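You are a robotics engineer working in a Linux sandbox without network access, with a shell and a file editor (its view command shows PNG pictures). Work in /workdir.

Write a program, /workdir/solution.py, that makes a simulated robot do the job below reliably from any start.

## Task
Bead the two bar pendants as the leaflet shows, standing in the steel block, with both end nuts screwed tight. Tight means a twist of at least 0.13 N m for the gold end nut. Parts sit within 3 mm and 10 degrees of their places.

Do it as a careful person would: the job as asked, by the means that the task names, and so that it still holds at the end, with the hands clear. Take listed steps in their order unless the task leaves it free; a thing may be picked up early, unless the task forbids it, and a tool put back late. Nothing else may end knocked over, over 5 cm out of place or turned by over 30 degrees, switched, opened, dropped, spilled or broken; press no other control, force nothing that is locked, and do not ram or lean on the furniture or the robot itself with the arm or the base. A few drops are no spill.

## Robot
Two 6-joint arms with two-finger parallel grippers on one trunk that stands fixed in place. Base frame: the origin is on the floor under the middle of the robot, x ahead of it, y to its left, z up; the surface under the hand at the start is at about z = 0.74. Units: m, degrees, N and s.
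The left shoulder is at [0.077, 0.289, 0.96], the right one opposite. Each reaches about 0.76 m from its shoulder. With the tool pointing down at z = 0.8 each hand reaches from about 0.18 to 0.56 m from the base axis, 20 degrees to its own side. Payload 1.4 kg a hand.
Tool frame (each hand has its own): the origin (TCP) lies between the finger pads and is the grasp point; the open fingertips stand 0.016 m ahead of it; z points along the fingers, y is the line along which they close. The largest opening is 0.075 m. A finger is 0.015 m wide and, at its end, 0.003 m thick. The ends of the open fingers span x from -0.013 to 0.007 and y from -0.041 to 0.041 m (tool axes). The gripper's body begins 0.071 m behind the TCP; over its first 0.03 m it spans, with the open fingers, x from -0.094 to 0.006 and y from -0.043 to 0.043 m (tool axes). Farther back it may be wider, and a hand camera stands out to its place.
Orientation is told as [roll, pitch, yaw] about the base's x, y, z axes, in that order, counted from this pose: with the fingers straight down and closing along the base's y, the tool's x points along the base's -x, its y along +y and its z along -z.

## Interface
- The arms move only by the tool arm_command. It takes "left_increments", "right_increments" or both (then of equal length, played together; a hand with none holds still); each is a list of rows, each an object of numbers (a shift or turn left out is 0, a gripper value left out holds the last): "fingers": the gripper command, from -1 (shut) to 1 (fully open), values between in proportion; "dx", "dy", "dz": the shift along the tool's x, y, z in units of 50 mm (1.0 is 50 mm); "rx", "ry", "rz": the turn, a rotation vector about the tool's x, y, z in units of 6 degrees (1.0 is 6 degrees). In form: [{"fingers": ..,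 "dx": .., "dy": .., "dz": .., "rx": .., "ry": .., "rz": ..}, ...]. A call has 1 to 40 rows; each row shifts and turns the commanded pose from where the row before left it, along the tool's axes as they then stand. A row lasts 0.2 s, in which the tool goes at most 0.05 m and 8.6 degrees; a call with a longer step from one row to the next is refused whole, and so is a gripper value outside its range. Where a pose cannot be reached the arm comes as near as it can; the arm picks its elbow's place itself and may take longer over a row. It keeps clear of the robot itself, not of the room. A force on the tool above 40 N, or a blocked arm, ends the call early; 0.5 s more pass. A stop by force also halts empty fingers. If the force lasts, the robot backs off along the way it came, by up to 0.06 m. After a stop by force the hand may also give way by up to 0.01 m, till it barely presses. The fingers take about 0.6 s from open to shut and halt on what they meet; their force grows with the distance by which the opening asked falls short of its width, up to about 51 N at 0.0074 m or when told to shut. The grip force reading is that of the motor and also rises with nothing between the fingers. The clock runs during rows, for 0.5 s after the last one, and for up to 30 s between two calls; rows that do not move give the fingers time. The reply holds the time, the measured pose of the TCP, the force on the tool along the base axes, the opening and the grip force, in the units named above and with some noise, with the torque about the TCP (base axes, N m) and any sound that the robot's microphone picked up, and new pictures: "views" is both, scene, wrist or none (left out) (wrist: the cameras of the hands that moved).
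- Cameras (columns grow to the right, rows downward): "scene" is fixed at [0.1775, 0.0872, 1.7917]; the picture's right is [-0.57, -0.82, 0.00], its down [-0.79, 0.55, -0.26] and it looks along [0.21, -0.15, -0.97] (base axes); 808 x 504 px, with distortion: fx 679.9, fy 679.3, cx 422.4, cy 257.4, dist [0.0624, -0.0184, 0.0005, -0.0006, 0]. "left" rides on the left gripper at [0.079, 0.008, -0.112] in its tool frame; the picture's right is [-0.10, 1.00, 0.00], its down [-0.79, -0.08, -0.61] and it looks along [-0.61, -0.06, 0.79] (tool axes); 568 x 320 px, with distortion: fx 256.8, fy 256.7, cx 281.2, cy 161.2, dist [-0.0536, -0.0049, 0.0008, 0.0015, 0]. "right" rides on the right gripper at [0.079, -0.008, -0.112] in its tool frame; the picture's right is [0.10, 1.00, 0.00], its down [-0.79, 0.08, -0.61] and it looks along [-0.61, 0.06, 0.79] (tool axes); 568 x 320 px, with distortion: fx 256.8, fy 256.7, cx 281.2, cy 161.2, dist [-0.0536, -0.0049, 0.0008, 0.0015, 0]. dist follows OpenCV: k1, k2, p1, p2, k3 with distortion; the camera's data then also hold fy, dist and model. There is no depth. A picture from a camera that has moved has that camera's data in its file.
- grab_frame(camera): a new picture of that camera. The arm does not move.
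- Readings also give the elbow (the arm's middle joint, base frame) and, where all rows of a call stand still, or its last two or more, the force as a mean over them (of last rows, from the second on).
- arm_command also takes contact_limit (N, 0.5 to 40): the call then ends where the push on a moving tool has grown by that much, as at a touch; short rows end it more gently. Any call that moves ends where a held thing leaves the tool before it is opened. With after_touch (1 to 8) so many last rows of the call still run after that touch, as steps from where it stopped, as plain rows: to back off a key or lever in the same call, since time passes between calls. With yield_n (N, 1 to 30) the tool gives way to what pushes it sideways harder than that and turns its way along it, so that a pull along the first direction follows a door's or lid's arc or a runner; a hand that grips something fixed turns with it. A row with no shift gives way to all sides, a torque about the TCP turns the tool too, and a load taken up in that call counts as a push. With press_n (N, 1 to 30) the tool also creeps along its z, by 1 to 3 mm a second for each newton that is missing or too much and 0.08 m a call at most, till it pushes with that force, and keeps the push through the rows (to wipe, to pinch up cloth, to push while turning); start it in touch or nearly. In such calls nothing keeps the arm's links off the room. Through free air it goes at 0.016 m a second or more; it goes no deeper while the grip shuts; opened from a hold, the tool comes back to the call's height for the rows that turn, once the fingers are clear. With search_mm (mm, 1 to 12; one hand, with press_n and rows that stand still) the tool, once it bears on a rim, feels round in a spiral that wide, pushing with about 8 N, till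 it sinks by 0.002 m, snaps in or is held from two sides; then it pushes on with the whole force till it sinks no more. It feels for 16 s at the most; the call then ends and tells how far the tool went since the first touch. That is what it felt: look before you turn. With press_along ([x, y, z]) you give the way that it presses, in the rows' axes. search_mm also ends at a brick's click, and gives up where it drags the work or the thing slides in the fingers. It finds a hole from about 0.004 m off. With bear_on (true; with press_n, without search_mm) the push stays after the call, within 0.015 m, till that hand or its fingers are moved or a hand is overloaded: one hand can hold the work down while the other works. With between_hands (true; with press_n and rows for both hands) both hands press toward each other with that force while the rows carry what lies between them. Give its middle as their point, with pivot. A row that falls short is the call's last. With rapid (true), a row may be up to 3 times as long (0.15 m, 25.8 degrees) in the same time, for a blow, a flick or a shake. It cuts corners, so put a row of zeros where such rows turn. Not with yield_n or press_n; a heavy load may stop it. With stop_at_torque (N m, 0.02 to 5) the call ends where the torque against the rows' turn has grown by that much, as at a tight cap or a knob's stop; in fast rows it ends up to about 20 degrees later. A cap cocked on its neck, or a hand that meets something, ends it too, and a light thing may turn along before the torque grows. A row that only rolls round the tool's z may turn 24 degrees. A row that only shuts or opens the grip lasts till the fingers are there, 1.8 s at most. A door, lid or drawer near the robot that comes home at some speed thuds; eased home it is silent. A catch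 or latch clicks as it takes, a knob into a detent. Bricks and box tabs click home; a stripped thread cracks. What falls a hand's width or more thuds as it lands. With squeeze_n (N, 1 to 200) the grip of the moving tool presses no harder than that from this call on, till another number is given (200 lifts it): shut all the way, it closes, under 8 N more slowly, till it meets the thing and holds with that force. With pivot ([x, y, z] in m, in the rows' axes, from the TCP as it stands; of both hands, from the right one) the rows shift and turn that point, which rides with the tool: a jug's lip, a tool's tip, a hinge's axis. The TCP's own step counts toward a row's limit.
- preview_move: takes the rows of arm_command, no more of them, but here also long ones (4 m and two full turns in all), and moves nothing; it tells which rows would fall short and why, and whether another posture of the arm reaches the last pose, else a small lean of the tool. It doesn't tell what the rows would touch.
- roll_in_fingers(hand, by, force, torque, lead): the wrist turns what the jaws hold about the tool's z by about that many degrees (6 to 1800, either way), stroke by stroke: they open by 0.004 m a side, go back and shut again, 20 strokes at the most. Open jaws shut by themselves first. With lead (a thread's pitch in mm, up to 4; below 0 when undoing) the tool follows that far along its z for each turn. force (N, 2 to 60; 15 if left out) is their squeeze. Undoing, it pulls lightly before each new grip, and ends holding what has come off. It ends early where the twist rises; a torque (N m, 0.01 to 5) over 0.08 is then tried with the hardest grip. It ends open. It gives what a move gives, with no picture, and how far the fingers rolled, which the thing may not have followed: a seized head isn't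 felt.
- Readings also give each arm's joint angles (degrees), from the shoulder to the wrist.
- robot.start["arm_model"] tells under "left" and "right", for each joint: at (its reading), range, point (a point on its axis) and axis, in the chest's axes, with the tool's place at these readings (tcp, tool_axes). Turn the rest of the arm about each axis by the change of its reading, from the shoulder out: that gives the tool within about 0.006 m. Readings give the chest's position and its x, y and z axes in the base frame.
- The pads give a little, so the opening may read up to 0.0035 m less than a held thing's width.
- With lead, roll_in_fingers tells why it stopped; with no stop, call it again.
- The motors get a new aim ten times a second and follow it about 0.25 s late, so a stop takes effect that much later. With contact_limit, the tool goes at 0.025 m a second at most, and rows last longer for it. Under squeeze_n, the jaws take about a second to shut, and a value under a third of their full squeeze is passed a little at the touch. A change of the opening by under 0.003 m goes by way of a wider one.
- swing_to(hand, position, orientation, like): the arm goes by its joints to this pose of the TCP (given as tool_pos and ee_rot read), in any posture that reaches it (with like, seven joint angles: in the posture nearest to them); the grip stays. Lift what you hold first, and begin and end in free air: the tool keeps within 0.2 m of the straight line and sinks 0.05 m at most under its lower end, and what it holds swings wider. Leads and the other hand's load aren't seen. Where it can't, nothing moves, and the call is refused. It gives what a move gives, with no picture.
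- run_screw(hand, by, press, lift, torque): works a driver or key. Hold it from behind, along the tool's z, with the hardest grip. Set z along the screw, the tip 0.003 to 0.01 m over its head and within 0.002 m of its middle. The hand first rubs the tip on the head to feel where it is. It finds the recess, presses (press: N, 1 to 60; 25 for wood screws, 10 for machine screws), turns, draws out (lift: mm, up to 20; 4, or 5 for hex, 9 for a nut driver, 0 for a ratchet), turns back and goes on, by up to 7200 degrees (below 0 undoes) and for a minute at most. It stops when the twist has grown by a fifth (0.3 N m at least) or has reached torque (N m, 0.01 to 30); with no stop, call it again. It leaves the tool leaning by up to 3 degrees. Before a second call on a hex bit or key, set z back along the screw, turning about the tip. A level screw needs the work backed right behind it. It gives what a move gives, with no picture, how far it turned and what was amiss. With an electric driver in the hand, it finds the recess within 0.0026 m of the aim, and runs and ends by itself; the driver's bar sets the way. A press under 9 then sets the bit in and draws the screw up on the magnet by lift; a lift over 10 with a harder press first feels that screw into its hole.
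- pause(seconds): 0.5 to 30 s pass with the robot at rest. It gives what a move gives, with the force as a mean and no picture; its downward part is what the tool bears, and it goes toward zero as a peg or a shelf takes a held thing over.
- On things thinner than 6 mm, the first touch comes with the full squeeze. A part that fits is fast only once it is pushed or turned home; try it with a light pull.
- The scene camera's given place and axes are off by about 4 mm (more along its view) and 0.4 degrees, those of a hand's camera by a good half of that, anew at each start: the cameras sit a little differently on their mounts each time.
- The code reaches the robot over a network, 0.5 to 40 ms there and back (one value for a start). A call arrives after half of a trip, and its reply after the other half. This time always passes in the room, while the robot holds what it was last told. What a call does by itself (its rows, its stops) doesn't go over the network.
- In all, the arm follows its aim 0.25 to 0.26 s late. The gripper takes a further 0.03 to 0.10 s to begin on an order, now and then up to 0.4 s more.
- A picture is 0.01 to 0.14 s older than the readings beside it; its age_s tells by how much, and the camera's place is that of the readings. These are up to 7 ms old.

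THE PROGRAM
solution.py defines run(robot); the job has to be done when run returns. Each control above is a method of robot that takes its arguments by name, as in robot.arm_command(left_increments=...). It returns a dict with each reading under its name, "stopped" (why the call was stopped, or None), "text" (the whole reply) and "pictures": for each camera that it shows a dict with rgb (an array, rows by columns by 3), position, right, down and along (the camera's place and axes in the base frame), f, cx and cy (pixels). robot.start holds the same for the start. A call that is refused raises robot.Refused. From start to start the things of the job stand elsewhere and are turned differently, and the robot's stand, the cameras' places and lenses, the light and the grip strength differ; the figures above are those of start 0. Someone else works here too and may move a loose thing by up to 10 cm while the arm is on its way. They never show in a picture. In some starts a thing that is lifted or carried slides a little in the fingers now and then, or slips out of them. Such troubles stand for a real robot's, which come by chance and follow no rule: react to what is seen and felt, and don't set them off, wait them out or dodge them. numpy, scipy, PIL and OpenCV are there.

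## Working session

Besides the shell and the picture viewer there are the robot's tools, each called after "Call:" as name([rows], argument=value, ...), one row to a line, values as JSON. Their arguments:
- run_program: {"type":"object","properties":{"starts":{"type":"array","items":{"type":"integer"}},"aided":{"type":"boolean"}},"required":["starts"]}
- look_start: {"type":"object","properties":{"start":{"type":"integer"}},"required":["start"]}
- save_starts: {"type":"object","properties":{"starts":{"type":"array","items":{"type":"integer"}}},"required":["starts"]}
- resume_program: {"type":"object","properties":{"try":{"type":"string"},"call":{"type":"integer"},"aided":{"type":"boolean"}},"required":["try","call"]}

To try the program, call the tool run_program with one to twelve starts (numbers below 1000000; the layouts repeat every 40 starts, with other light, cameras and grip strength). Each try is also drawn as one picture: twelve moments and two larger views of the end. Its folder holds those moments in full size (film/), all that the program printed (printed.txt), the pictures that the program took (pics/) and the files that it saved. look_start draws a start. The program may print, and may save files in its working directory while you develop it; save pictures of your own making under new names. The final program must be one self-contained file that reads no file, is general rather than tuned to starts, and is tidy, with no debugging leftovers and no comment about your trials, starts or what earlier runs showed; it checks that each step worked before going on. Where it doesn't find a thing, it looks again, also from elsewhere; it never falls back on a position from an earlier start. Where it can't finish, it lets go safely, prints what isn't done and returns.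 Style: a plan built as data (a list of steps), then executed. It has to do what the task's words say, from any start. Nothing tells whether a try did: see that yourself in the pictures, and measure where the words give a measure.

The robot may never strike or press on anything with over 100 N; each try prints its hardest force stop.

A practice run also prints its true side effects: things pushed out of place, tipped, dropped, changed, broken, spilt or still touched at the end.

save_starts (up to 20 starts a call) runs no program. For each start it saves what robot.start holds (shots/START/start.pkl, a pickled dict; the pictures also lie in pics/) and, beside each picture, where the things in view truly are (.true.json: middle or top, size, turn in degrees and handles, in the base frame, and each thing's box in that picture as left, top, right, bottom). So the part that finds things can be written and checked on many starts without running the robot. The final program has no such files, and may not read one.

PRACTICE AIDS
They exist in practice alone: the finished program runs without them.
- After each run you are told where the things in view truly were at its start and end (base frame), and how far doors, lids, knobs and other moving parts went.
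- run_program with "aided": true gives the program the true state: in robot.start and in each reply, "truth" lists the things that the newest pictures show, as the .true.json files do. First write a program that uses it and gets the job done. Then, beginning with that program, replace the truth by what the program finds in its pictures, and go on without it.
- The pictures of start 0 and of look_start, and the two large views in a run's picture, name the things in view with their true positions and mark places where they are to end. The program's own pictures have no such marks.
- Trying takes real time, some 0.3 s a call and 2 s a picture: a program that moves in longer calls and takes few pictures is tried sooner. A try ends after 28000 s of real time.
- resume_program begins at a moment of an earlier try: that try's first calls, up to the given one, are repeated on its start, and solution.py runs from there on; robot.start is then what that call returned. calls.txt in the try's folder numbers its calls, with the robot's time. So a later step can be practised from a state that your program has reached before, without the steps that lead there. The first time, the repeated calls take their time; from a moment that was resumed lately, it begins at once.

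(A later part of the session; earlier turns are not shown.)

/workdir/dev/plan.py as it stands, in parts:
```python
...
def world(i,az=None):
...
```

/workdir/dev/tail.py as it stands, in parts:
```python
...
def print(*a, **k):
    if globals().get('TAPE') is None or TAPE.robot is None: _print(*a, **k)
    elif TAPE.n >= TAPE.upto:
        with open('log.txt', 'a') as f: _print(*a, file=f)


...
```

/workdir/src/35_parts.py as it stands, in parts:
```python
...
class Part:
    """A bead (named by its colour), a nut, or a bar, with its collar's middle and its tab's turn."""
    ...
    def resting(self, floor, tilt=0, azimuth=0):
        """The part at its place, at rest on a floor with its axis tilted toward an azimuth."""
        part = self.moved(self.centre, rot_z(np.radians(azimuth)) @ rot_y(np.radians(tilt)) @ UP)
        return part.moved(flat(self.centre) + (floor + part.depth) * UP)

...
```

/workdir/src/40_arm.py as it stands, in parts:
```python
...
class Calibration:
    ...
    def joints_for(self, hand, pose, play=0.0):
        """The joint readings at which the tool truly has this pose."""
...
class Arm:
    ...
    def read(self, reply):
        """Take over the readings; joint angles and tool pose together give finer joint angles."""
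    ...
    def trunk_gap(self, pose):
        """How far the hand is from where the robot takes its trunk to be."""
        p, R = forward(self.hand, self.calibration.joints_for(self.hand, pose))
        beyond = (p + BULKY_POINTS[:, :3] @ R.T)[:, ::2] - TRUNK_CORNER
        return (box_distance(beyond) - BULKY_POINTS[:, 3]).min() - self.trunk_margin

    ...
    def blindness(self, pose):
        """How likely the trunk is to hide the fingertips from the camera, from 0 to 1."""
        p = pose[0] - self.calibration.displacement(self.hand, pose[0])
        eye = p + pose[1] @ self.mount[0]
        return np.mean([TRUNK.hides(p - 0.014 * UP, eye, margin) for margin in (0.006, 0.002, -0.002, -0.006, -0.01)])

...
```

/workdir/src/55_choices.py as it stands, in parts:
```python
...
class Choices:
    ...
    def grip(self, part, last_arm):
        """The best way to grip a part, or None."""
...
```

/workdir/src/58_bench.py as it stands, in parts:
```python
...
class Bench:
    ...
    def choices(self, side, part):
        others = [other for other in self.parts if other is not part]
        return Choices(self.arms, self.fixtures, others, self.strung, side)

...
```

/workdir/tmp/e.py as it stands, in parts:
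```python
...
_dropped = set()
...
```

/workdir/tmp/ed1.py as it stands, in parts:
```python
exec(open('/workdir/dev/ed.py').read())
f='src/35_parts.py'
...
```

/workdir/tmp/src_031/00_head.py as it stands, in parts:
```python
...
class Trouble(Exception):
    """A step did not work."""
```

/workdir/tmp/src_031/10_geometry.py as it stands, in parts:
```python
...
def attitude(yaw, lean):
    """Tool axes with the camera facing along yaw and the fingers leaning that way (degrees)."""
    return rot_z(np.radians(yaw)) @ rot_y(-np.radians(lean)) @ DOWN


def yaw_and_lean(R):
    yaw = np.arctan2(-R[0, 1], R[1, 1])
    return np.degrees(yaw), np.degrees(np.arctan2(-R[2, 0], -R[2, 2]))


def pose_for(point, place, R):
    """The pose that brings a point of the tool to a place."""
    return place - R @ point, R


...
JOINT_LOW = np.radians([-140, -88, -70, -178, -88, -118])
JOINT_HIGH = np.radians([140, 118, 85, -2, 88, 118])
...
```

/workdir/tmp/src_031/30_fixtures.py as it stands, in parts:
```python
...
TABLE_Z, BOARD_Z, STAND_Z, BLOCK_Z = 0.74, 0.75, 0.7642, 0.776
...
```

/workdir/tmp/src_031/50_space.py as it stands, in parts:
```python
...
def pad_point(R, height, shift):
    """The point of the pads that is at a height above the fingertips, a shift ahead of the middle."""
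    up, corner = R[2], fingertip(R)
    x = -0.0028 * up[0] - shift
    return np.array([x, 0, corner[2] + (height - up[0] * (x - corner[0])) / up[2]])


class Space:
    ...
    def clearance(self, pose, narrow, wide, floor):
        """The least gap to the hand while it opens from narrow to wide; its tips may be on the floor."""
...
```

```bash
cd /workdir; cat src/60_job.py src/90_plan.py; cat tmp/e.py; cat dev/build.py dev/tail.py
```

```text
# ---------------------------------------------------------------- the skills

TAB_PUSHES = np.repeat([[2.5, 0, -0.5], [0.3, 3, -0.5], [2, 0.3, -1], [0.3, 2, -1], [0.3, 0.3, -1.5]], 3, 0)
TIP_SEARCH = np.array([[0, 0], [-0.7, 0], [1.2, 0], [-2, 0], [0, 1.2], [0, -1.2]]) / 1000
THREAD_TURNS = 6.2
WRIST_STIFFNESS = 0.15      # N m for each degree that the wrist lags
SEATED_TWIST, TIGHT_TWIST, LEAST_TWIST = 0.06, 0.2, 0.155


class Job(Bench):
    """Taking the parts and putting them together."""

    def touch_down(self, part, point):
        """Feel for the surface beside a part with the fingertips."""
        arm, level = self.arm, part.centre[2]
        depth = level - arm.lower(point, level - 0.005)
        if depth > 0.0025:
            depth = level - arm.lower(point, level - 0.011)
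        log("touch", round(depth * 1e3, 1))
        if not -0.004 < depth < 0.008:
            raise Trouble("the fingertips did not meet the surface")

    def pick(self, part, grip):
        """Bring the fingertips down on either side of a part and shut them; False if it lies otherwise."""
        arm, R, point, opening = grip
        tips = part.centre[2] - R[2] @ (point - fingertip(R))
        grounded = not part.fallen and tips < self.fixtures.ground(part.centre) + 0.001
        self.use(arm).travel(pose_for(point, part.centre + 0.025 * UP, R), opening=opening, look=True)
        if not self.as_expected(part):
            return False
        for attempt in range(4):
            arm.go(*(pose_for(point, part.centre + z * UP, R) for z in (0.016, 0.004)), step=0.004)
            arm.line_up(point, part.centre, 0.0012)
            if grounded:
                self.touch_down(part, point)
            else:
                arm.lower(point, part.centre[2])
            arm.relax(look=True)
            view = self.look()
            log("seen at", round((arm.place(fingertip(R))[2] - tips) * 1e3, 1))
            if attempt < 2 and abs(arm.place(fingertip(R))[2] - tips) > (0.003 if grounded else 0.0015):
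                continue
            if grounded:
                self.calibration.touched(arm, fingertip(R), tips)
            if not part.fallen:
                self.sight(view.at(*self.calibration.camera_pose(arm)), part, 0.005, by_colour=False)
            off = (part.centre - arm.place(point)) @ rot_z(np.radians(yaw_and_lean(R)[0]))
            log("off", off * 1e3)
            if abs(off[0]) < 0.0025 and abs(off[1]) < 0.0035:
                break
        arm.fingers(0, squeeze_n=part.kind.squeeze)
        log("shut", round(arm.opening * 1e3, 1))
        self.check_hold(part)
        p, R = arm.pose
        middle = ((part.centre - p) @ R) * [1, 0, 1]
        if grounded:
            middle += R[2] * (part.centre[2] - tips - R[2] @ (middle - fingertip(R)))
        self.hold, self.up_at_grip = hold_of(arm, part, R, middle), R[2]
        self.parts.remove(part)
        arm.travel_z = TRAVEL_Z + OFF_ROD * part.fallen
        arm.go((p + 0.004 * UP, R), (p + 0.02 * UP, R), step=0.008, look=True)
        self.measure_hold(self.look())
        return True

    def release(self):
        self.check_hold(self.hold.part)
        self.hold = None
        self.arm.relax()
        self.arm.fingers(0.025)

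    def leave_on(self, name, side, above):
        """Let go of a part that has been put on, rise to a pose, and check it."""
        self.release()
        self.arm.follow([above], step=0.013, look=True)
        self.confirm(name, side)

    def put_down(self, side):
        """Put the held part on a free place of the board."""
        arm, part, point, axis = self.hold
        placing = self.choices(side, part).put_down(self.hold)
        if placing is None:
            raise Trouble("there is no room to put a part down")
        _, place, R = placing
        log("put down", place * 1e3, np.round(yaw_and_lean(R)), round(angle_between(R @ axis, UP)))
        self.measure_hold(self.hover(lambda: pose_for(point, place + 0.012 * UP, R)))
        point = self.hold.point
        arm.go(pose_for(point, place + 0.004 * UP, R), step=0.004)
        arm.lower(point, place[2] - 0.004)
        log("landed", (arm.place(point) - place) * 1e3, angle_between(arm.pose[1] @ axis, UP))
        self.parts.append(part.moved(arm.place(point), R @ axis).settled(BOARD_Z))
        self.release()
        if part.kind is BAR:
            arm.go((arm.pose[0] + OFF_ROD * UP, R), step=0.01)
        arm.travel_z = TRAVEL_Z

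    def bring(self, name, side):
        """Get a part into a hand that can put it on; returns the tool's axes for that."""
        for _ in range(10):
            part = self.find(name)
            choices = self.choices(side, part)
            grip = choices.grip(part, self.arm)
            if grip is None:
                raise Trouble(f"there is no way to grip the {name} part")
            upright = choices.over_slot(hold_of(grip.arm, part, grip.R, grip.point))
            log("grip", name, part.centre * 1e3, grip.arm.hand, np.round(yaw_and_lean(grip.R)), grip.point * 1e3, upright is not None)
            if self.pick(part, grip):
                if upright is not None:
                    return upright
                self.put_down(side)
        raise Trouble(f"the {name} part could not be brought into reach")

    def seat(self, name, side):
        """Stand a bar in a slot: a corner of its tab goes in first and slides into the slot's corner."""
        upright = self.bring(name, side)
        arm, way = self.arm, np.array([-1, SIGN[side], 0])
        for twist in np.radians([0, 4, -4, 0, 7, -7]):
            block = self.fixtures.block.R
            R = rot_z(twist) @ upright
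            tilt = block @ rot_y(way[0] * TAB_TILT) @ rot_x(-way[1] * TAB_TILT) @ block.T

            def corner():
                return (self.hold.point - (BAR.half + TAB_LENGTH) * self.hold.axis
                        + upright.T @ block @ (way * TAB_HALF))

            def entry():
                return self.fixtures.slot(side) + block @ (way * [0.0005, 0.003, 0])

            def over():
                return pose_for(corner(), entry() + 0.014 * UP, tilt @ R)

            self.measure_hold(self.hover(over))
            if upright[2] @ (self.hold.point - fingertip(upright)) < 0.0005:
                raise Trouble("the bar has slid to the fingertips")
            slot = self.fixtures.slot(side)
            self.calibration.block_touched()
            if arm.come_down(corner(), entry(), 0.003, 0.0008) < 0:
                arm.lower(corner(), BLOCK_Z - 0.003)
            nook, pushes = slot + block @ (way * [*SLOT_HALF, 0]), (TAB_PUSHES * (way + UP)) @ block.T
            arm.push_about(corner(), nook - 0.002 * UP, pushes)
            log("  slid", (arm.place(corner()) - nook) @ block * 1e3)
            arm.follow([pose_for(corner(), nook - 0.006 * UP, R)], turn=2.5, push=pushes[-1])
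            log("  upright", (arm.place(corner()) - nook) @ block * 1e3)
            point, seated = self.hold.point, slot + BAR.half * UP
            if arm.place(corner())[2] < BLOCK_Z - 0.004:
                arm.follow([pose_for(point, seated, R)], step=0.003, push=-1.5 * UP)
                log("seated", (arm.place(point) - seated) * 1e3)
                if arm.place(point)[2] < seated[2] + 0.0025:
                    break
            arm.go((flat(arm.pose[0]) + over()[0][2] * UP, arm.pose[1]), step=0.005)
        else:
            raise Trouble("the bar did not go into its slot")
        self.leave_on(name, side, pose_for(point, seated + 0.075 * UP, R))

    def put_on(self, name, side):
        """Bring a bead or a nut onto a bar's tip; returns the tip's place and the tool's axes."""
        R = self.bring(name, side)
        arm, ahead = self.arm, rot_z(np.radians(yaw_and_lean(R)[0]))

        def end():
            return self.hold.point - self.hold.part.kind.half * self.hold.axis

        def over():
            return pose_for(end(), self.fixtures.slot(side) + (BAR_HEIGHT + 0.014) * UP, R)

        enough = 0.0037 if name == "nut" else 0.0048
        for offset in TIP_SEARCH:
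            view = self.hover(over)
            self.measure_hold(view)
            tip = self.rod_tip(view, side)
            if tip is None:
                tip = self.fixtures.slot(side) + BAR_HEIGHT * UP
            log("  over", (arm.place(end()) - tip) @ ahead * 1e3)
            self.calibration.block_touched()
            depth = arm.come_down(end(), tip + ahead[:, :2] @ offset, 0.006)
            if 0.0013 < depth < enough:
                depth = tip[2] - arm.lower(end(), tip[2] - 0.0085)
                log("    again", (arm.place(end()) - tip) @ ahead * 1e3, np.degrees(arm.lag))
            if depth > enough and norm(flat(arm.place(end()) - tip)) < 0.0045:
                return tip, R
            if depth < 0.0003:
                self.met_early(min(0.001 - depth, 0.004))
            arm.go((arm.pose[0] + (depth + 0.006) * UP, arm.pose[1]), step=0.005)
        raise Trouble(f"the {name} part did not go on")

    def string(self, name, side):
        """Thread a bead onto a bar and lower it toward the one before."""
        tip, R = self.put_on(name, side)
        arm, _, point, _ = self.hold
        low = flat(tip) + max(self.height_on_bar(name, side) + 0.002, tip[2] - 0.025) * UP
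        arm.follow([pose_for(point, low, R)], step=0.005, look=True)
        log("lowered", (arm.place(point) - low) * 1e3)
        if self.beside_rod(self.look()):
            raise Trouble(f"the {name} bead went down beside the bar")
        self.leave_on(name, side, pose_for(point, tip + 0.012 * UP, R))

    def cap(self, name, side):
        """Set a nut on a bar's tip."""
        tip, R = self.put_on(name, side)
        arm, _, point, _ = self.hold
        if arm.lower(point, tip[2] - 0.003) < tip[2] - 0.0005:
            raise Trouble("the nut went down beside the bar")
        arm.follow([pose_for(point, tip + 0.003 * UP, R)], push=-UP)
        log("capped", (arm.place(point) - tip) * 1e3)
        self.leave_on(name, side, pose_for(point, tip + 0.022 * UP, R))

    def stroke_for(self, side):
        """An arm, and the poses of its widest clockwise stroke about a nut."""
        nut = self.fixtures.slot(side) + (BAR_HEIGHT + 0.001) * UP
        arms = sorted(self.arms.values(), key=lambda arm: arm is not self.arm)
        for span, lean, arm in product(range(90, 10, -10), (15, 21, 27), arms):
            turns = [attitude(arm.bearing(nut) + turn, lean) for turn in np.linspace(span, -span, span // 4 + 2)]
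            poses = [pose_for(pad_point(R, 0.0065, 0), nut, R) for R in turns]
            if all(arm.reaches(pose) and self.calibration.joints_for(arm.hand, pose)[2] > arm.STRETCHED
                   for pose in poses):
                return arm, poses
        raise Trouble("no arm can turn the nut")

    def twist(self, poses, **options):
        """Turn the held nut through poses; tells the wrist's torque at the end."""
        self.check_hold(Part("nut", poses[0][0]))
        self.arm.follow(poses, **options)
        log("   turned", np.degrees(self.arm.lag), self.arm.reply[self.arm.hand + "_moment"][2], round(self.arm.opening * 1e3, 1))
        return -np.degrees(self.arm.lag[5]) * WRIST_STIFFNESS

    def pull_tight(self, poses, friction):
        """From a stroke's end, turn on in short steps with a hard grip; tells whether the nut is tight."""
        arm, first, at = self.arm, max(0, len(poses) // 2 - 4), len(poses) - 1
        best = 0
        for squeeze in (44, 50, 200):
            arm.go(*poses[first:at][::-1], turn=8.4)
            arm.fingers(0, squeeze_n=squeeze)
            log("squeeze", squeeze, arm.reply[arm.hand + "_grip_force"], round(friction, 3))
            for at in range(first + 1, min(first + 9, len(poses))):
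                best = max(best, self.twist(poses[at:at + 1], turn=4.2) - friction)
                if best > TIGHT_TWIST:
                    break
            arm.relax()
            arm.fingers(0.024)
            if not SEATED_TWIST < best < TIGHT_TWIST:
                break
        log("pulled", round(best, 3))
        if best < LEAST_TWIST:
            arm.go(*poses[at:], turn=8.4)
        return best > LEAST_TWIST

    def tighten(self, name, side):
        """Screw a nut down, stroke by stroke, and pull it tight."""
        arm, poses = self.stroke_for(side)
        self.use(arm).travel((poses[0][0] + 0.025 * UP, poses[0][1]), opening=0.025, look=True)
        self.look()
        arm.go(poses[0], step=0.006)
        torques, span = [], np.degrees(norm(rot_vector(poses[1][1] @ poses[0][1].T))) * (len(poses) - 1)
        for turns in np.arange(span, 360 * (THREAD_TURNS + 3), span) / 360:
            starting = turns < 1.1
            arm.fingers(0, squeeze_n=10 if starting else 26)
            torques.append(self.twist(poses[1:], turn=8.4, push=-1.0 * starting * UP))
            arm.fingers(0.024)
            friction = np.median([0.07, 0.07] + torques[:-1][:10])
            seated = turns > THREAD_TURNS or (not starting and torques[-1] > friction + SEATED_TWIST)
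            if seated and self.pull_tight(poses, friction):
                arm.go((arm.pose[0] + 0.03 * UP, arm.pose[1]), step=0.01, look=True)
                self.look()
                return
            arm.go(*poses[-2::-1], turn=8.4)
        raise Trouble("the nut did not get tight")

    def free_hand(self):
        """Open the working hand and lift it clear, after putting down what it holds."""
        arm = self.arm
        if arm is None:
            return
        arm.relax()
        if self.hold and self.holds(self.hold.part):
            self.put_down(arm.hand)
        self.hold = None
        arm.fingers(max(arm.opening, 0.025))
        arm.go(*arm.way_up(arm.pose))
# ---------------------------------------------------------------- the plan

PLAN = [
    (Job.seat, "bar", "left"), (Job.seat, "bar", "right"),
    (Job.string, "red", "left"), (Job.string, "green", "right"),
    (Job.string, "white", "left"), (Job.string, "blue", "right"),
    (Job.string, "black", "left"), (Job.string, "yellow", "right"),
    (Job.string, "white", "left"), (Job.string, "blue", "right"),
    (Job.cap, "nut", "left"), (Job.tighten, "nut", "left"),
    (Job.cap, "nut", "right"), (Job.tighten, "nut", "right"),
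]
ATTEMPTS = 6


def carry_out(job, skill, name, side):
    """Do one step; after trouble, look at the table again and try anew. Tells whether it is done."""
    for arm in job.arms.values():
        arm.trunk_margin = 0.0
    for attempt in range(ATTEMPTS):
        log("=====", skill.__name__, name, side, attempt)
        try:
            if attempt:
                job.free_hand()
            if job.lost or attempt == ATTEMPTS // 2:
                job.get_bearings()
            elif attempt:
                job.survey()
            skill(job, name, side)
            return True
        except (Trouble, job.robot.Refused) as trouble:
            print(f"{skill.__name__} {name} ({side}): {trouble}")
    return False


def run(robot):
    job = Job(robot)
    left_to_do = list(dropwhile(lambda step: carry_out(job, *step), PLAN))
    for ending in (job.free_hand, job.free_hand, job.park):
        with suppress(Trouble, robot.Refused):
            ending()
    for skill, name, side in left_to_do:
        print(f"Not done: {skill.__name__} {name} ({side})")
    if not left_to_do:
        print("Both pendants are beaded and their nuts are tight.")
_rng = np.random.default_rng()
_dropped = set()
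def _truth(tag):
    log("TRUE", tag, *[(t['centre'], t['tilt'], t['yaw']) for t in TAPE.truth or [] if 'pendant bar' in t['name']])
def _seat(self, name, side):
    if side not in _dropped:
        _dropped.add(side)
        R = self.bring(name, side); arm = self.arm
        t = _rng.uniform(0.1, 0.95)
        goal = between(arm.pose, pose_for(self.hold.point, self.fixtures.slot(side), R), t)
        arm.travel((flat(goal[0]) + _rng.uniform(0.83, 0.9) * UP, goal[1]))
        arm.fingers(0.02); self.robot.pause(seconds=1.5)
        log("DROPPED", round(t, 2)); raise Trouble("dropped on purpose")
    Job.seat(self, name, side)
_seat.__name__ = "seat"
def _wrap(n):
    f = getattr(Job, n)
    def g(self, *a, **k):
        try: return f(self, *a, **k)
        finally: _truth(n)
    setattr(Job, n, g)
for _n in ("inspect", "pick", "put_down", "confirm"): _wrap(_n)
PLAN = [(_seat, n, d) for s, n, d in PLAN[:2]]
"""build.py [final] | [experiment.py] [tape upto]"""
import sys,glob
def source(): return '\n\n'.join(open(f).read().rstrip('\n')+'\n' for f in sorted(glob.glob('/workdir/src/*.py')))
if __name__=='__main__':
    a=sys.argv[1:]; s=source()
    if a[:1]!=['final']:
        if a and a[0].endswith('.py'): s+='\n\n'+open(a.pop(0)).read()
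        s+='\nMAIN = run\nRESUME = %r\n'%((a[0],int(a[1])) if a else (),)+open('/workdir/dev/tail.py').read()
    compile(s,'solution.py','exec'); open('/workdir/solution.py','w').write(s)


# ================================================================ development harness
import pickle as _pickle, os as _os, traceback as _tb
np.set_printoptions(precision=2, suppress=True, linewidth=190)


def _pack(r):
    r = dict(r)
    if r.get('pictures'):
        r['pictures'] = {k: dict(v, rgb=cv2.imencode('.png', v['rgb'])[1]) for k, v in r['pictures'].items()}
    return r


def _unpack(r):
    r = dict(r)
    if r.get('pictures'):
        r['pictures'] = {k: dict(v, rgb=cv2.imdecode(v['rgb'], 1)) for k, v in r['pictures'].items()}
    return r


class ReplayEnd(BaseException):
    pass


class Tape:
    """Records calls; replays the first `upto` calls of an old tape before going live."""
    def __init__(s, robot, old=None, upto=None):
        s.robot = robot; s.old = _pickle.load(open(old, 'rb')) if old else None
        s.upto = (len(s.old) - 1 if upto is None else upto) if old else 0
        s.Refused = robot.Refused if robot else type('Refused', (Exception,), {})
        s.start = _unpack(s.old[0][2]) if old else robot.start
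        s.log = [('start', {}, _pack(s.start))]; s.truth = s.start.get('truth'); s.pics = 0; s.t = 0; s.seen = {}

    @property
    def n(s): return len(s.log) - 1

    def __getattr__(s, name):
        def call(**kw):
            i = len(s.log)
            if i <= s.upto:
                if s.old[i][0] != name: raise ReplayEnd(f'diverged at {i}: {name} for {s.old[i][0]}')
                s.log.append(s.old[i]); r = _unpack(s.old[i][2])
            elif s.robot is None: raise ReplayEnd('end of tape')
            else:
                r = getattr(s.robot, name)(**kw); s.log.append((name, kw, _pack(r)))
            if r.get('truth'): s.truth = r['truth']
            s.t = r.get('t', s.t)
            if s.robot and s.t > 2000: raise ReplayEnd('cut off')
            if r.get('stopped'): print('!!!! stopped', i, r['stopped'])
            s.pics += len(r.get('pictures') or {})
            return r
        return call


_print = print


def print(*a, **k):
    if globals().get('TAPE') is None or TAPE.robot is None: _print(*a, **k)
    elif TAPE.n >= TAPE.upto:
        with open('log.txt', 'a') as f: _print(*a, file=f)


def log(*a):
    if globals().get('TAPE') is not None: print(TAPE.n, '%.0f' % TAPE.t, *a)


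def run(robot):
    global TAPE
    TAPE = Tape(robot, *RESUME)
    try:
        MAIN(TAPE)
    except (Exception, ReplayEnd):
        print(_tb.format_exc()); _print(_tb.format_exc()[-300:])
    finally:
        _pickle.dump(TAPE.log, open('tape.pkl', 'wb'))
        _print('calls', TAPE.n, 'pictures', TAPE.pics)
```

```bash
cd /workdir; cat dev/plan.py; cat dev/fallen.py; cat dev/lib.py
```

```text
"""ideal-world run of the planner on layouts"""
exec(open('/workdir/dev/lib.py').read())
import time
LAY=pickle.load(open('/workdir/dev/layouts.pkl','rb'))
def tname(t):
    n=t['name']; return 'bar' if 'bar' in n else 'nut' if 'nut' in n else n.split()[0]
class RB:
    Refused=Exception
    start=pickle.load(open('/workdir/shots/0/start.pkl','rb'))
def world(i,az=None):
    L=LAY[i]; job=Job(RB); b=[t for t in L if 'board' in t['name']][0]
    job.calibration.start_over(np.array([b['centre'][0],b['centre'][1],0.]))
    F=job.fixtures
    job.parts=[Part("bar", place + BAR.half * UP) for place in F.board.point(STAND_ON_BOARD + BARS_IN_STAND)]
    for t in L:
        if 'bead' in t['name'].split() or 'nut' in t['name']:
            c=np.array(t['centre']); tilt=t['tilt'] if 15<t['tilt']<165 else 0
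            job.parts.append(Part(tname(t),c).resting(float(F.ground(c)),tilt,t['yaw'] if az is None else az))
    return job
def play(job,only=None):
    out=[]
    for skill,name,side in PLAN:
        if skill is Job.tighten:
            if only is None: a,p=job.stroke_for(side); out.append(f'T{a.hand[0]}{len(p)}/{yaw_and_lean(p[0][1])[1]:.0f}')
            continue
        try: part=job.find(name)
        except Trouble: out.append(name+'?'); job.strung[side].append(name); continue
        s=name[:2]+(str(round(part.tilt)) if part.tilt>15 else '')+':'
        if only and not only(part): job.parts.remove(part); job.strung[side].append(name); continue
        for k in range(7):
            ch=job.choices(side,part); g=ch.grip(part,job.arm)
            if g is None: s+='NOGRIP'; break
            job.arm=g.arm; h=hold_of(g.arm,part,g.R,g.point)
            y,l=yaw_and_lean(g.R); s+=f'{g.arm.hand[0]}{l:.0f}'+('e' if abs(h.axis[1])>.7 else '')
            if ch.over_slot(h) is not None: break
            _,place,R=ch.put_down(h); job.parts.remove(part)
            part=part.moved(place,R@h.axis); s+=f'>{yaw_and_lean(R)[1]:.0f}'+(f'({part.tilt:.0f})' if part.tilt>1 else '')+','
            part=part.settled(BOARD_Z); job.parts.append(part)
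        else: s+='LOOP'
        job.parts.remove(part); job.strung[side].append(name); out.append(s)
    return out
if __name__=='__main__':
    for i in [int(a) for a in sys.argv[1:]] or range(40):
        t=time.process_time(); o=play(world(i)); print(i,*[x for x in o if not x.endswith(('l21','r21')) or ',' in x],'%.0fs'%(time.process_time()-t))
"""ideal planner on fallen bars"""
exec(open('/workdir/dev/plan.py').read().split("if __name__")[0])
def scene(seed):
    rng=np.random.default_rng(seed); job=world(seed%40); F=job.fixtures; side=HANDS[seed%2]
    if side=='right': job.parts.pop(0); job.strung['left'].append('bar')
    job.parts.pop(0)
    while True:
        c=F.board.point([rng.uniform(-.06,.14),rng.uniform(-.28,.08),0]); bar=Part('bar',c).resting(float(F.ground(c)),90,rng.uniform(0,360))
        B=np.array(bar.balls()); O=np.array([b for p in job.parts for b in p.balls()]+[np.r_[F.slot('left')+.005*UP,.008]])
        if (norm(B[:,None,:3]-O[:,:3])-B[:,3:]-O[:,3]).min()<-.002: continue
        if min((box.distance(B[:,:3])-B[:,3]).min() for box in (F.board,F.stand,F.block))<-.0015: continue
        break
    job.parts.append(bar); return job,bar,side,rng
def go(seed):
    job,part,side,rng=scene(seed); F=job.fixtures; t=time.process_time()
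    s=f'{seed} x{F.board.place[0]:.2f} {np.round(F.board.local(part.centre)*1e3).astype(int)} az{np.degrees(np.arctan2(part.axis[1],part.axis[0])):.0f} '
    for k in range(5):
        ch=job.choices(side,part); g=ch.grip(part,job.arm)
        if g is None: s+='NOGRIP'; break
        job.arm=g.arm; h=hold_of(g.arm,part,g.R,g.point); y,l=yaw_and_lean(g.R); s+=f'{g.arm.hand[0]}{y:.0f}/{l:.0f}'+(f'@{-h.point@h.axis*1e3:.0f}' if part.fallen else '')
        if ch.over_slot(h) is not None: break
        cost,place,R=ch.put_down(h); job.parts.remove(part); s+=f'>{yaw_and_lean(R)[1]:.0f}({cost:.0f}), '
        part=part.moved(place,R@h.axis).settled(BOARD_Z).turned(rng.uniform(0,180)); job.parts.append(part)
    else: s+='LOOP'
    print(s,'%.0fs'%(time.process_time()-t),flush=True)
if __name__=='__main__':
    for seed in range(int(sys.argv[1]),int(sys.argv[2])): go(seed)
import sys,glob,pickle
sys.path.insert(0,'/workdir/dev')
for _f in sorted(glob.glob('/workdir/src/*.py')): exec(compile(open(_f).read(),_f,'exec'))
_main=globals().get('run')
exec(open('/workdir/dev/tail.py').read())
run=_main
def last_run(start=None): return sorted(glob.glob('/workdir/runs/*_start%s'%('*' if start is None else start)))[-1]
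def load_tape(d): return [(n,k,_unpack(r)) for n,k,r in pickle.load(open(d+'/tape.pkl','rb'))]
def crop(rgb,uv,h=40,S=4,flip=False):
    M=np.float32([[1/S,0,uv[0]-h+.5/S],[0,1/S,uv[1]-h+.5/S]])
    im=cv2.warpAffine(np.ascontiguousarray(rgb[...,::-1]),M,(2*h*S,2*h*S),flags=cv2.INTER_CUBIC|cv2.WARP_INVERSE_MAP)
    return im[::-1,::-1].copy() if flip else im
def sheet(ims,n,name='/workdir/tmp/a.png'):
    ims=list(ims)+[ims[0]*0]*(-len(ims)%n); cv2.imwrite(name,np.vstack([np.hstack(ims[i:i+n]) for i in range(0,len(ims),n)]))
def label(im,t): cv2.putText(im,str(t),(3,14),0,.45,(0,255,0),1,cv2.LINE_AA); return im
def scatter(x,y,cols=None,size=420,title=''):
    x=np.array(x,float);y=np.array(y,float); im=np.full((size,size,3),255,np.uint8)
    def sc(v): lo,hi=v.min(),v.max(); hi+=1e-9; return lo,hi,40+(v-lo)/(hi-lo)*(size-55)
    a,b,u=sc(x); c,d,w=sc(y)
    for t in np.linspace(0,1,5):
        k=int(40+t*(size-55)); cv2.line(im,(k,0),(k,size),(225,)*3); cv2.line(im,(0,size-k),(size,size-k),(225,)*3)
        cv2.putText(im,'%.3g'%(a+t*(b-a)),(k-18,size-8),0,.35,(0,0,0)); cv2.putText(im,'%.3g'%(c+t*(d-c)),(0,size-k),0,.35,(0,0,0))
    for i in range(len(x)): cv2.circle(im,(int(u[i]),size-int(w[i])),3,(0,0,0) if cols is None else tuple(int(t) for t in cols[i]),-1)
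    cv2.putText(im,title,(50,12),0,.45,(0,0,0)); return im
def overlay(view,pts,centre=None,h=20,S=10,flip=True,stretch=False):
    uv=view.project(pts); c=uv.mean(0) if centre is None else np.array(centre,float)
    im=crop(view.rgb,c,h,S)
    if stretch: im=((im-float(im.min()))/(float(im.max())-im.min())*255).astype(np.uint8)
    for u in (uv-c+h)*S-.5: cv2.circle(im,(int(u[0]*4),int(u[1]*4)),5,(0,255,0),-1,cv2.LINE_AA,2)
    return im[::-1,::-1].copy() if flip else im
def replay(exp,tape,upto=None):
    """runs an experiment file on a tape, offline"""
    global TAPE
    TAPE=Tape(None,tape+'/tape.pkl',upto); exec(open(exp).read(),globals())
    try: run(TAPE)
    except ReplayEnd as e: _print(e)
def rerun(d,patch=None,quiet=True):
    """replays a run offline with the solution.py that it ran; returns its globals"""
    s=open(d+'/solution.py').read(); G={'__name__':'x'}; exec(compile(s,'old','exec'),G)
    if quiet: G['print']=lambda *a,**k:None
    if patch: patch(G)
    G['TAPE']=G['Tape'](None,d+'/tape.pkl')
    try: G['MAIN'](G['TAPE'])
    except BaseException as e: _print('  end:',repr(e)[:100])
    return G
```

```bash
cd /workdir; (time timeout 560 python3 dev/plan.py $(seq 0 19) > tmp/p1.txt 2>&1) 2>&1 | grep real & (timeout 560 python3 dev/plan.py $(seq 20 39) > tmp/p2.txt 2>&1); wait; cat tmp/p1.txt tmp/p2.txt | cut -c1-220
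```

```text
real	1m19.688s
0 wh:r28 Tl19/27 Tr19/27 2s
1 re:r28 gr:l25 bl:l25 Tr17/27 Tr24/15 2s
2 re:l-15>-15,l21 ye:l-7>-7,l21 wh:r25 bl:r-7>-7,r21 nu:r25 Tr24/15 Tr24/15 5s
3 ba:r25 bl:l28 ye:r38>38,r21 nu:r25 Tl24/15 Tl17/27 3s
4 wh:l-7>-7,l21 bl:l25 ye:r17 bl:r-7>-7,r21 nu:r28 Tr24/15 Tr24/15 4s
5 gr:l25 Tr24/15 Tr24/15 2s
6 wh:l25 bl:l25 ye:r33>33,r21 wh:r28 Tr22/15 Tr24/15 3s
7 bl129:r12>-28(11),r21 Tr24/15 Tr24/15 2s
8 gr:l28 bl:l25 bl:l25 ye:l25 wh:r38>38,r21 Tr17/27 Tr24/15 2s
9 re:r25 wh:l25 Tr24/15 Tr24/15 2s
10 wh:l25 bl:l21>21,r21 bl:l25 ye:r28 Tr22/15 Tr24/15 5s
11 gr:l25 bl:l25 ye:r12 Tr24/15 nu129:r17>-22(90),r45>-28(17),r21 Tr24/15 8s
12 Tl24/15 Tl24/15 2s
13 bl:l45>45,r21 bl:l21>21,r21 ye:l21>21,r21 bl:l33>33,r21 Tr24/15 Tr24/15 10s
14 wh90:l-28>45(17),l21 bl:l-7>-7,l21 Tr24/15 Tr24/15 4s
15 gr:l25 bl:l33>33,l25 ye:l25 wh:r25 Tr17/27 nu90:r17e>12(90),l45>-28(17),r21 Tr24/15 4s
16 re:r-22>-15(7),r21 bl:r25 bl:r45>42(3),r21 ye:r17 bl:r-15>-15,r17 nu:r25 Tr24/15 nu90:r21e>12(90),r38>-28(24),r21 Tr24/15 10s
17 re:l17 gr:l25 wh:r28 Tr24/15 Tr24/15 2s
18 gr:r28 bl:l25 bl:l45>45,l21 wh:r17 bl:l25 Tr17/27 Tr24/15 3s
19 gr:l21>21,r21 wh:l25 bl:l25 wh:r38>38,r21 Tr22/15 Tr24/15 6s
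20 bl:l-15>-15,l21 ye:l-7>-7,l21 wh90:l42>-28(20),l21 Tl24/15 nu129:r6>42(93),l45>-28(17),l21 Tl24/15 6s
21 bl:l17 Tl24/15 Tr24/15 1s
22 Tr24/15 Tr24/15 2s
23 wh:l25 bl:r28 bl:l25 ye:l21>21,r21 Tr24/15 Tr24/15 5s
24 wh:r12 bl:l-7>-7,l21 wh:l25 Tl24/15 Tr24/15 3s
25 wh:r33>33,r21 bl:l25 bl:l25 wh:r25 Tl24/15 nu90:r21e>12(90),r38>-28(24),r21 Tr24/15 3s
26 Tl24/15 Tr24/15 2s
27 bl129:l-0>-28(23),r21 bl90:r-0e>12(90),r42>-28(20),r21 Tr24/15 Tr24/15 3s
28 gr90:r45>-28(17),r21 wh:l28 Tl19/27 Tr19/27 2s
29 re:l25 gr:r25 ye:r17 Tr24/15 Tr24/15 2s
30 bl:l-7>-7,l21 ye:r28 Tr24/15 Tr24/15 3s
31 re:r25 gr:l17 nu90:r21e>12(90),r-28>45(17),r21 Tl24/15 Tl24/15 6s
32 wh:l25 bl:l21>21,r21 bl:l25 wh:l28 Tr22/15 Tr24/15 7s
33 gr:r25 Tr24/15 Tr24/15 2s
34 gr:l-7>-7,l21 Tr24/15 Tr24/15 4s
35 bl:l-7>-7,l21 ye:l28 Tl24/15 Tr24/15 3s
36 re:r28 wh:l25 Tl24/15 Tr24/15 3s
37 Tr24/15 nu129:r17>-22(90),r45>-28(17),r21 Tr24/15 10s
38 re:r25 wh:l-7>-7,l21 bl:r25 Tr24/15 Tr24/15 3s
39 Tl24/15 Tr24/15 2s
```

```bash
cd /workdir; cat > tmp/t.py <<'EOF'
exec(open('/workdir/dev/plan.py').read().split("if __name__")[0])
s=pickle.load(open('tmp/s176.pkl','rb')); print(type(s), [type(x) for x in s] if isinstance(s,(tuple,list)) else s.keys())
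job=world(16)
for y in (0.0,0.1,0.15,0.2,0.25,0.3,0.35):
    row=[]
    for x in (0.16,0.165,0.17,0.175,0.18,0.185,0.19,0.2):
        job.parts=[Part('black',[x,y,0]).resting(TABLE_Z)]
        g=job.choices('left',job.parts[0]).grip(job.parts[0],None)
        row.append('   --     ' if g is None else '%s%4.0f/%-4.0f'%(g.arm.hand[0],*yaw_and_lean(g.R)))
    print(y,*row)
EOF
python3 tmp/t.py; grep -n "parts\|no way" runs/031_start176/log.txt | cut -c1-260 | head
```

```text
<class 'dict'> dict_keys(['x', 'board', 'part', 'balls', 'mounts'])
0.0    --         --         --         --      r  -0/-22  r  -0/-22  r  -0/-22  r  -0/-15 
0.1    --         --         --         --      l  -0/-22  l  -0/-22  l  -0/-22  l  -0/-15 
0.15    --         --         --         --      l  -0/-22  r 165/45   r 165/45   r 165/45  
0.2    --         --         --         --      l  -0/-22  l  -0/-22  r 150/42   r 150/42  
0.25    --         --         --         --      l  -0/-22  l  -0/-22  l  -0/-22  l  -0/-15 
0.3    --         --         --         --      l  -0/-22  l  -0/-22  l  -0/-22  l -15/-15 
0.35    --         --         --         --      l  -0/-22  l  -0/-22  l  -0/-22  l -15/-15 
17:24 54 parts bar[ 364. -336.] bar[ 364. -276.] red[181. -56.] blue[ 187. -195.] white[232. -40.] blue[488.   6.] white[ 267. -245.] yellow[421.  43.] nut[ 336. -198.] pink[312. 158.] black[174. 135.] purple[258. 109.] green[398.  74.] nut[ 328. -424.]
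304:209 366 parts yellow[420.  43.] blue[ 187. -195.] pink[313. 163.] white[ 268. -245.] purple[259. 114.] black[164. 201.] nut[ 335. -198.] nut[ 329. -424.]
305:_string black (left): there is no way to grip the black part
320:226 411 parts yellow[420.  43.] purple[258. 115.] pink[313. 162.] blue[ 187. -195.] nut[ 336. -198.] white[ 268. -246.] black[163. 200.] nut[ 328. -424.]
321:_string black (left): there is no way to grip the black part
338:248 463 parts purple[259. 116.] blue[ 187. -195.] yellow[421.  43.] pink[313. 164.] white[ 267. -246.] nut[ 336. -199.] black[163. 203.] nut[ 328. -425.]
339:_string black (left): there is no way to grip the black part
354:271 510 parts yellow[422.  43.] pink[314. 163.] blue[ 187. -195.] purple[259. 115.] white[ 267. -246.] nut[ 336. -199.] black[163. 203.] nut[ 328. -424.]
355:_string black (left): there is no way to grip the black part
370:292 557 parts blue[ 187. -195.] pink[313. 162.] purple[259. 114.] white[ 267. -246.] yellow[421.  43.] black[165. 201.] nut[ 335. -199.] nut[ 329. -424.]
```

```bash
cd /workdir; cat > tmp/t.py <<'EOF'
exec(open('/workdir/dev/plan.py').read().split("if __name__")[0])
job=world(16)
for x in (0.165,0.17,0.175,0.18):
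  part=Part('black',[x,0.2,0]).resting(TABLE_Z); job.parts=[part]; sp=job.choices('left',part).space
  for hand,yaw,lean in (('left',0,-15),('left',0,-22),('left',0,-28),('left',0,-33),('right',165,45),('right',180,45),('right',150,45)):
    arm=job.arms[hand]; R=attitude(yaw,lean); out=[]
    for shift in (0,0.0025,-0.0025,-0.004):
        pose=pose_for(pad_point(R,0.006,shift),part.centre,R)
        q=job.calibration.joints_for(hand,pose)
        out.append('[gap %.1f lim %.0f bl %.1f cl %.1f]'%(arm.trunk_gap(pose)*1e3,np.degrees(min((q - JOINT_LOW).min(), (JOINT_HIGH - q).min())),arm.blindness(pose),sp.clearance(pose,.0137,.022,TABLE_Z)*1e3))
    print(x,hand[0],yaw,lean,*out)
EOF
python3 tmp/t.py
```

```text
0.165 l 0 -15 [gap -13.7 lim 31 bl 1.0 cl 18.3] [gap -16.3 lim 30 bl 1.0 cl 19.7] [gap -11.1 lim 31 bl 1.0 cl 17.1] [gap -9.5 lim 32 bl 1.0 cl 16.2]
0.165 l 0 -22 [gap -14.1 lim 37 bl 0.8 cl 13.2] [gap -16.8 lim 36 bl 0.8 cl 14.1] [gap -11.4 lim 37 bl 0.6 cl 12.0] [gap -9.8 lim 38 bl 0.6 cl 11.5]
0.165 l 0 -28 [gap -14.3 lim 42 bl 0.4 cl 8.3] [gap -17.1 lim 41 bl 0.4 cl 9.4] [gap -11.4 lim 43 bl 0.2 cl 7.6] [gap -9.7 lim 43 bl 0.2 cl 7.0]
0.165 l 0 -33 [gap -14.3 lim 45 bl 0.0 cl 1.1] [gap -17.3 lim 45 bl 0.0 cl 1.1] [gap -11.3 lim 44 bl 0.0 cl 1.1] [gap -9.5 lim 44 bl 0.0 cl 1.1]
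0.165 r 165 45 [gap -13.7 lim 15 bl 0.0 cl 5.6] [gap -10.3 lim 14 bl 0.0 cl 4.1] [gap -17.1 lim 16 bl 0.0 cl 5.6] [gap -19.2 lim 16 bl 0.0 cl 5.6]
0.165 r 180 45 [gap -15.2 lim -10 bl 0.0 cl 5.6] [gap -12.4 lim -11 bl 0.0 cl 5.6] [gap -18.0 lim -10 bl 0.0 cl 5.6] [gap -19.7 lim -10 bl 0.0 cl 5.6]
0.165 r 150 45 [gap -22.1 lim 39 bl 0.0 cl 5.6] [gap -19.0 lim 38 bl 0.0 cl 5.6] [gap -25.1 lim 40 bl 0.0 cl 5.6] [gap -27.0 lim 40 bl 0.0 cl 5.6]
0.17 l 0 -15 [gap -8.7 lim 32 bl 1.0 cl 15.8] [gap -11.3 lim 31 bl 1.0 cl 17.2] [gap -6.1 lim 32 bl 1.0 cl 14.5] [gap -4.5 lim 33 bl 1.0 cl 13.6]
0.17 l 0 -22 [gap -9.1 lim 38 bl 0.6 cl 11.3] [gap -11.8 lim 37 bl 0.6 cl 12.2] [gap -6.3 lim 38 bl 0.4 cl 10.1] [gap -4.7 lim 39 bl 0.4 cl 9.6]
0.17 l 0 -28 [gap -9.2 lim 43 bl 0.0 cl 6.9] [gap -12.1 lim 42 bl 0.2 cl 7.9] [gap -6.4 lim 44 bl 0.0 cl 6.1] [gap -4.7 lim 44 bl 0.0 cl 5.6]
0.17 l 0 -33 [gap -9.3 lim 44 bl 0.0 cl 1.1] [gap -12.3 lim 45 bl 0.0 cl 1.1] [gap -6.3 lim 44 bl 0.0 cl 1.1] [gap -4.5 lim 43 bl 0.0 cl 1.1]
0.17 r 165 45 [gap -8.7 lim 13 bl 0.0 cl 3.2] [gap -5.2 lim 12 bl 0.0 cl 0.9] [gap -12.1 lim 14 bl 0.0 cl 5.6] [gap -14.2 lim 14 bl 0.0 cl 5.6]
0.17 r 180 45 [gap -11.3 lim -11 bl 0.0 cl 5.6] [gap -8.6 lim -11 bl 0.0 cl 5.1] [gap -14.1 lim -11 bl 0.0 cl 5.6] [gap -15.7 lim -10 bl 0.0 cl 5.6]
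0.17 r 150 45 [gap -17.0 lim 38 bl 0.0 cl 5.6] [gap -13.9 lim 38 bl 0.0 cl 5.6] [gap -20.1 lim 39 bl 0.0 cl 5.6] [gap -22.0 lim 39 bl 0.0 cl 5.6]
0.175 l 0 -15 [gap -3.6 lim 33 bl 0.8 cl 13.2] [gap -6.2 lim 32 bl 1.0 cl 14.6] [gap -1.0 lim 33 bl 0.8 cl 11.7] [gap 0.6 lim 34 bl 0.8 cl 10.8]
0.175 l 0 -22 [gap -4.0 lim 39 bl 0.4 cl 9.2] [gap -6.7 lim 38 bl 0.4 cl 10.2] [gap -1.3 lim 40 bl 0.2 cl 8.1] [gap 0.3 lim 40 bl 0.2 cl 7.2]
0.175 l 0 -28 [gap -4.2 lim 44 bl 0.0 cl 5.6] [gap -7.0 lim 44 bl 0.0 cl 6.3] [gap -1.3 lim 45 bl 0.0 cl 4.5] [gap 0.4 lim 45 bl 0.0 cl 4.3]
0.175 l 0 -33 [gap -4.2 lim 43 bl 0.0 cl 1.1] [gap -7.2 lim 44 bl 0.0 cl 1.1] [gap -1.2 lim 43 bl 0.0 cl 1.1] [gap 0.6 lim 42 bl 0.0 cl 1.1]
0.175 r 165 45 [gap -3.7 lim 11 bl 0.0 cl 0.4] [gap -0.2 lim 10 bl 0.0 cl 0.3] [gap -7.1 lim 12 bl 0.0 cl 2.3] [gap -9.1 lim 12 bl 0.0 cl 3.8]
0.175 r 180 45 [gap -7.4 lim -11 bl 0.0 cl 5.1] [gap -4.7 lim -11 bl 0.0 cl 5.6] [gap -10.2 lim -11 bl 0.0 cl 5.4] [gap -11.8 lim -11 bl 0.0 cl 5.6]
0.175 r 150 45 [gap -12.0 lim 37 bl 0.0 cl 5.6] [gap -8.9 lim 37 bl 0.0 cl 5.6] [gap -15.1 lim 38 bl 0.0 cl 5.6] [gap -16.9 lim 38 bl 0.0 cl 5.6]
0.18 l 0 -15 [gap 1.4 lim 34 bl 0.8 cl 10.4] [gap -1.2 lim 33 bl 0.8 cl 11.8] [gap 4.0 lim 35 bl 0.6 cl 8.9] [gap 5.6 lim 35 bl 0.6 cl 8.0]
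0.18 l 0 -22 [gap 1.0 lim 40 bl 0.2 cl 6.9] [gap -1.7 lim 40 bl 0.2 cl 8.2] [gap 3.7 lim 41 bl 0.0 cl 5.9] [gap 5.4 lim 41 bl 0.0 cl 4.9]
0.18 l 0 -28 [gap 0.8 lim 46 bl 0.0 cl 4.0] [gap -2.0 lim 45 bl 0.0 cl 4.7] [gap 3.7 lim 46 bl 0.0 cl 2.9] [gap 5.4 lim 47 bl 0.0 cl 2.4]
0.18 l 0 -33 [gap 0.8 lim 42 bl 0.0 cl 1.1] [gap -2.2 lim 43 bl 0.0 cl 1.1] [gap 3.8 lim 42 bl 0.0 cl 0.2] [gap 5.6 lim 42 bl 0.0 cl 0.2]
0.18 r 165 45 [gap 1.4 lim 8 bl 0.0 cl 0.8] [gap 4.8 lim 6 bl 0.0 cl 3.1] [gap -2.1 lim 9 bl 0.0 cl 0.1] [gap -4.1 lim 10 bl 0.0 cl 0.7]
0.18 r 180 45 [gap -3.6 lim -12 bl 0.0 cl 5.6] [gap -0.9 lim -12 bl 0.0 cl 5.6] [gap -6.3 lim -11 bl 0.0 cl 5.3] [gap -7.9 lim -11 bl 0.0 cl 5.1]
0.18 r 150 45 [gap -7.0 lim 37 bl 0.0 cl 5.6] [gap -3.9 lim 36 bl 0.0 cl 5.6] [gap -10.0 lim 37 bl 0.0 cl 5.6] [gap -11.9 lim 38 bl 0.0 cl 5.6]
```

```bash
cd /workdir; cat > tmp/t.py <<'EOF'
exec(open('/workdir/dev/plan.py').read().split("if __name__")[0])
s=pickle.load(open('tmp/s176.pkl','rb'))
job=world(16); job.calibration.board=s['board']; job.calibration.x=s['x']
print(s['part'])
c=s['part'] if isinstance(s['part'],np.ndarray) else s['part'][0]
part=Part('black',c).resting(TABLE_Z); job.parts=[part]
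for m in (0,-.003,-.006,-.009,-.012,-.015):
    for a in job.arms.values(): a.trunk_margin=m
    g=job.choices('left',part).grip(part,None)
    print(m, None if g is None else (g.arm.hand,np.round(yaw_and_lean(g.R)),g.point*1e3))
EOF
python3 tmp/t.py
```

```text
('red', array([ 0.18, -0.05,  0.75]), array([0., 0., 1.]))Traceback (most recent call last):
  File "/workdir/tmp/t.py", line 6, in <module>
    part=Part('black',c).resting(TABLE_Z); job.parts=[part]
         ~~~~^^^^^^^^^^^
  File "/workdir/src/35_parts.py", line 47, in __init__
    self.name, self.centre, self.axis = name, np.array(centre, float), np.array(axis, float)
                                              ~~~~~~~~^^^^^^^^^^^^^^^
ValueError: could not convert string to float: 'red'
```

```bash
cd /workdir; sed -i 's/^c=s.*/c=[0.1635,0.202,0]/' tmp/t.py; python3 tmp/t.py; python3 - <<'EOF'
import pickle
s=pickle.load(open('/workdir/tmp/s176.pkl','rb')); print(s['board'])
EOF
grep -n "board at" runs/031_start176/log.txt
```

```text
('red', array([ 0.18, -0.05,  0.75]), array([0., 0., 1.]))
0 None
-0.003 None
-0.006 None
-0.009 None
-0.012 ('left', array([ -0., -22.]), array([ 2.95,  0.  , 14.65]))
-0.015 ('right', array([180.,  21.]), array([ 3.5 ,  0.  , 12.11]))
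[ 0.31718157 -0.10438411  0.        ]
3:6 12 board at [ 314.09 -106.13    0.  ]
324:230 422 board at [ 314.32 -106.53    0.  ]
```

```bash
cd /workdir; cat dev/ed.py; python3 - <<'EOF'
exec(open('/workdir/dev/ed.py').read())
import re
p='/workdir/src/60_job.py'; s=open(p).read()
s=s.replace('''            if grip is None:
                raise Trouble(f"there is no way to grip the {name} part")''','''            if grip is None:
                for arm in self.arms.values():
                    arm.trunk_margin = -0.005
                raise Trouble(f"there is no way to grip the {name} part with room to spare")''')
open(p,'w').write(s)
p='/workdir/tmp/e.py'; s=open(p).read()
s=s.replace("_rng = np.random.default_rng()\n","").replace("        _dropped.add(side)\n","        _dropped.add(side); _rng = np.random.default_rng(int(TAPE.start['pictures']['scene']['rgb'].sum()) + len(_dropped))\n")
open(p,'w').write(s)
EOF
cp -r src tmp/src_033; python3 dev/build.py tmp/e.py; timeout 500 python3 dev/fallen.py 0 20 > tmp/p1.txt & timeout 500 python3 dev/fallen.py 20 40 > tmp/p2.txt; wait; cat tmp/p1.txt tmp/p2.txt | grep -c . ; cat tmp/p1.txt tmp/p2.txt | grep "NOGRIP\|LOOP"
```

```text
def sub(f,a,b,n=1):
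    f='/workdir/'+f; s=open(f).read(); assert a in s,(f,a); open(f,'w').write(s.replace(a,b) if n==0 else s.replace(a,b,n))
def span(f,a,b,new):
    """replace from the start of a up to (not including) b; b=None: to the end"""
    f='/workdir/'+f; s=open(f).read(); i=s.index(a); j=len(s) if b is None else s.index(b,i+1); open(f,'w').write(s[:i]+new+s[j:])
40
13 x0.47 [113  28 757] az-68 NOGRIP 0s
15 x0.47 [ 79  14 757] az124 NOGRIP 1s
```

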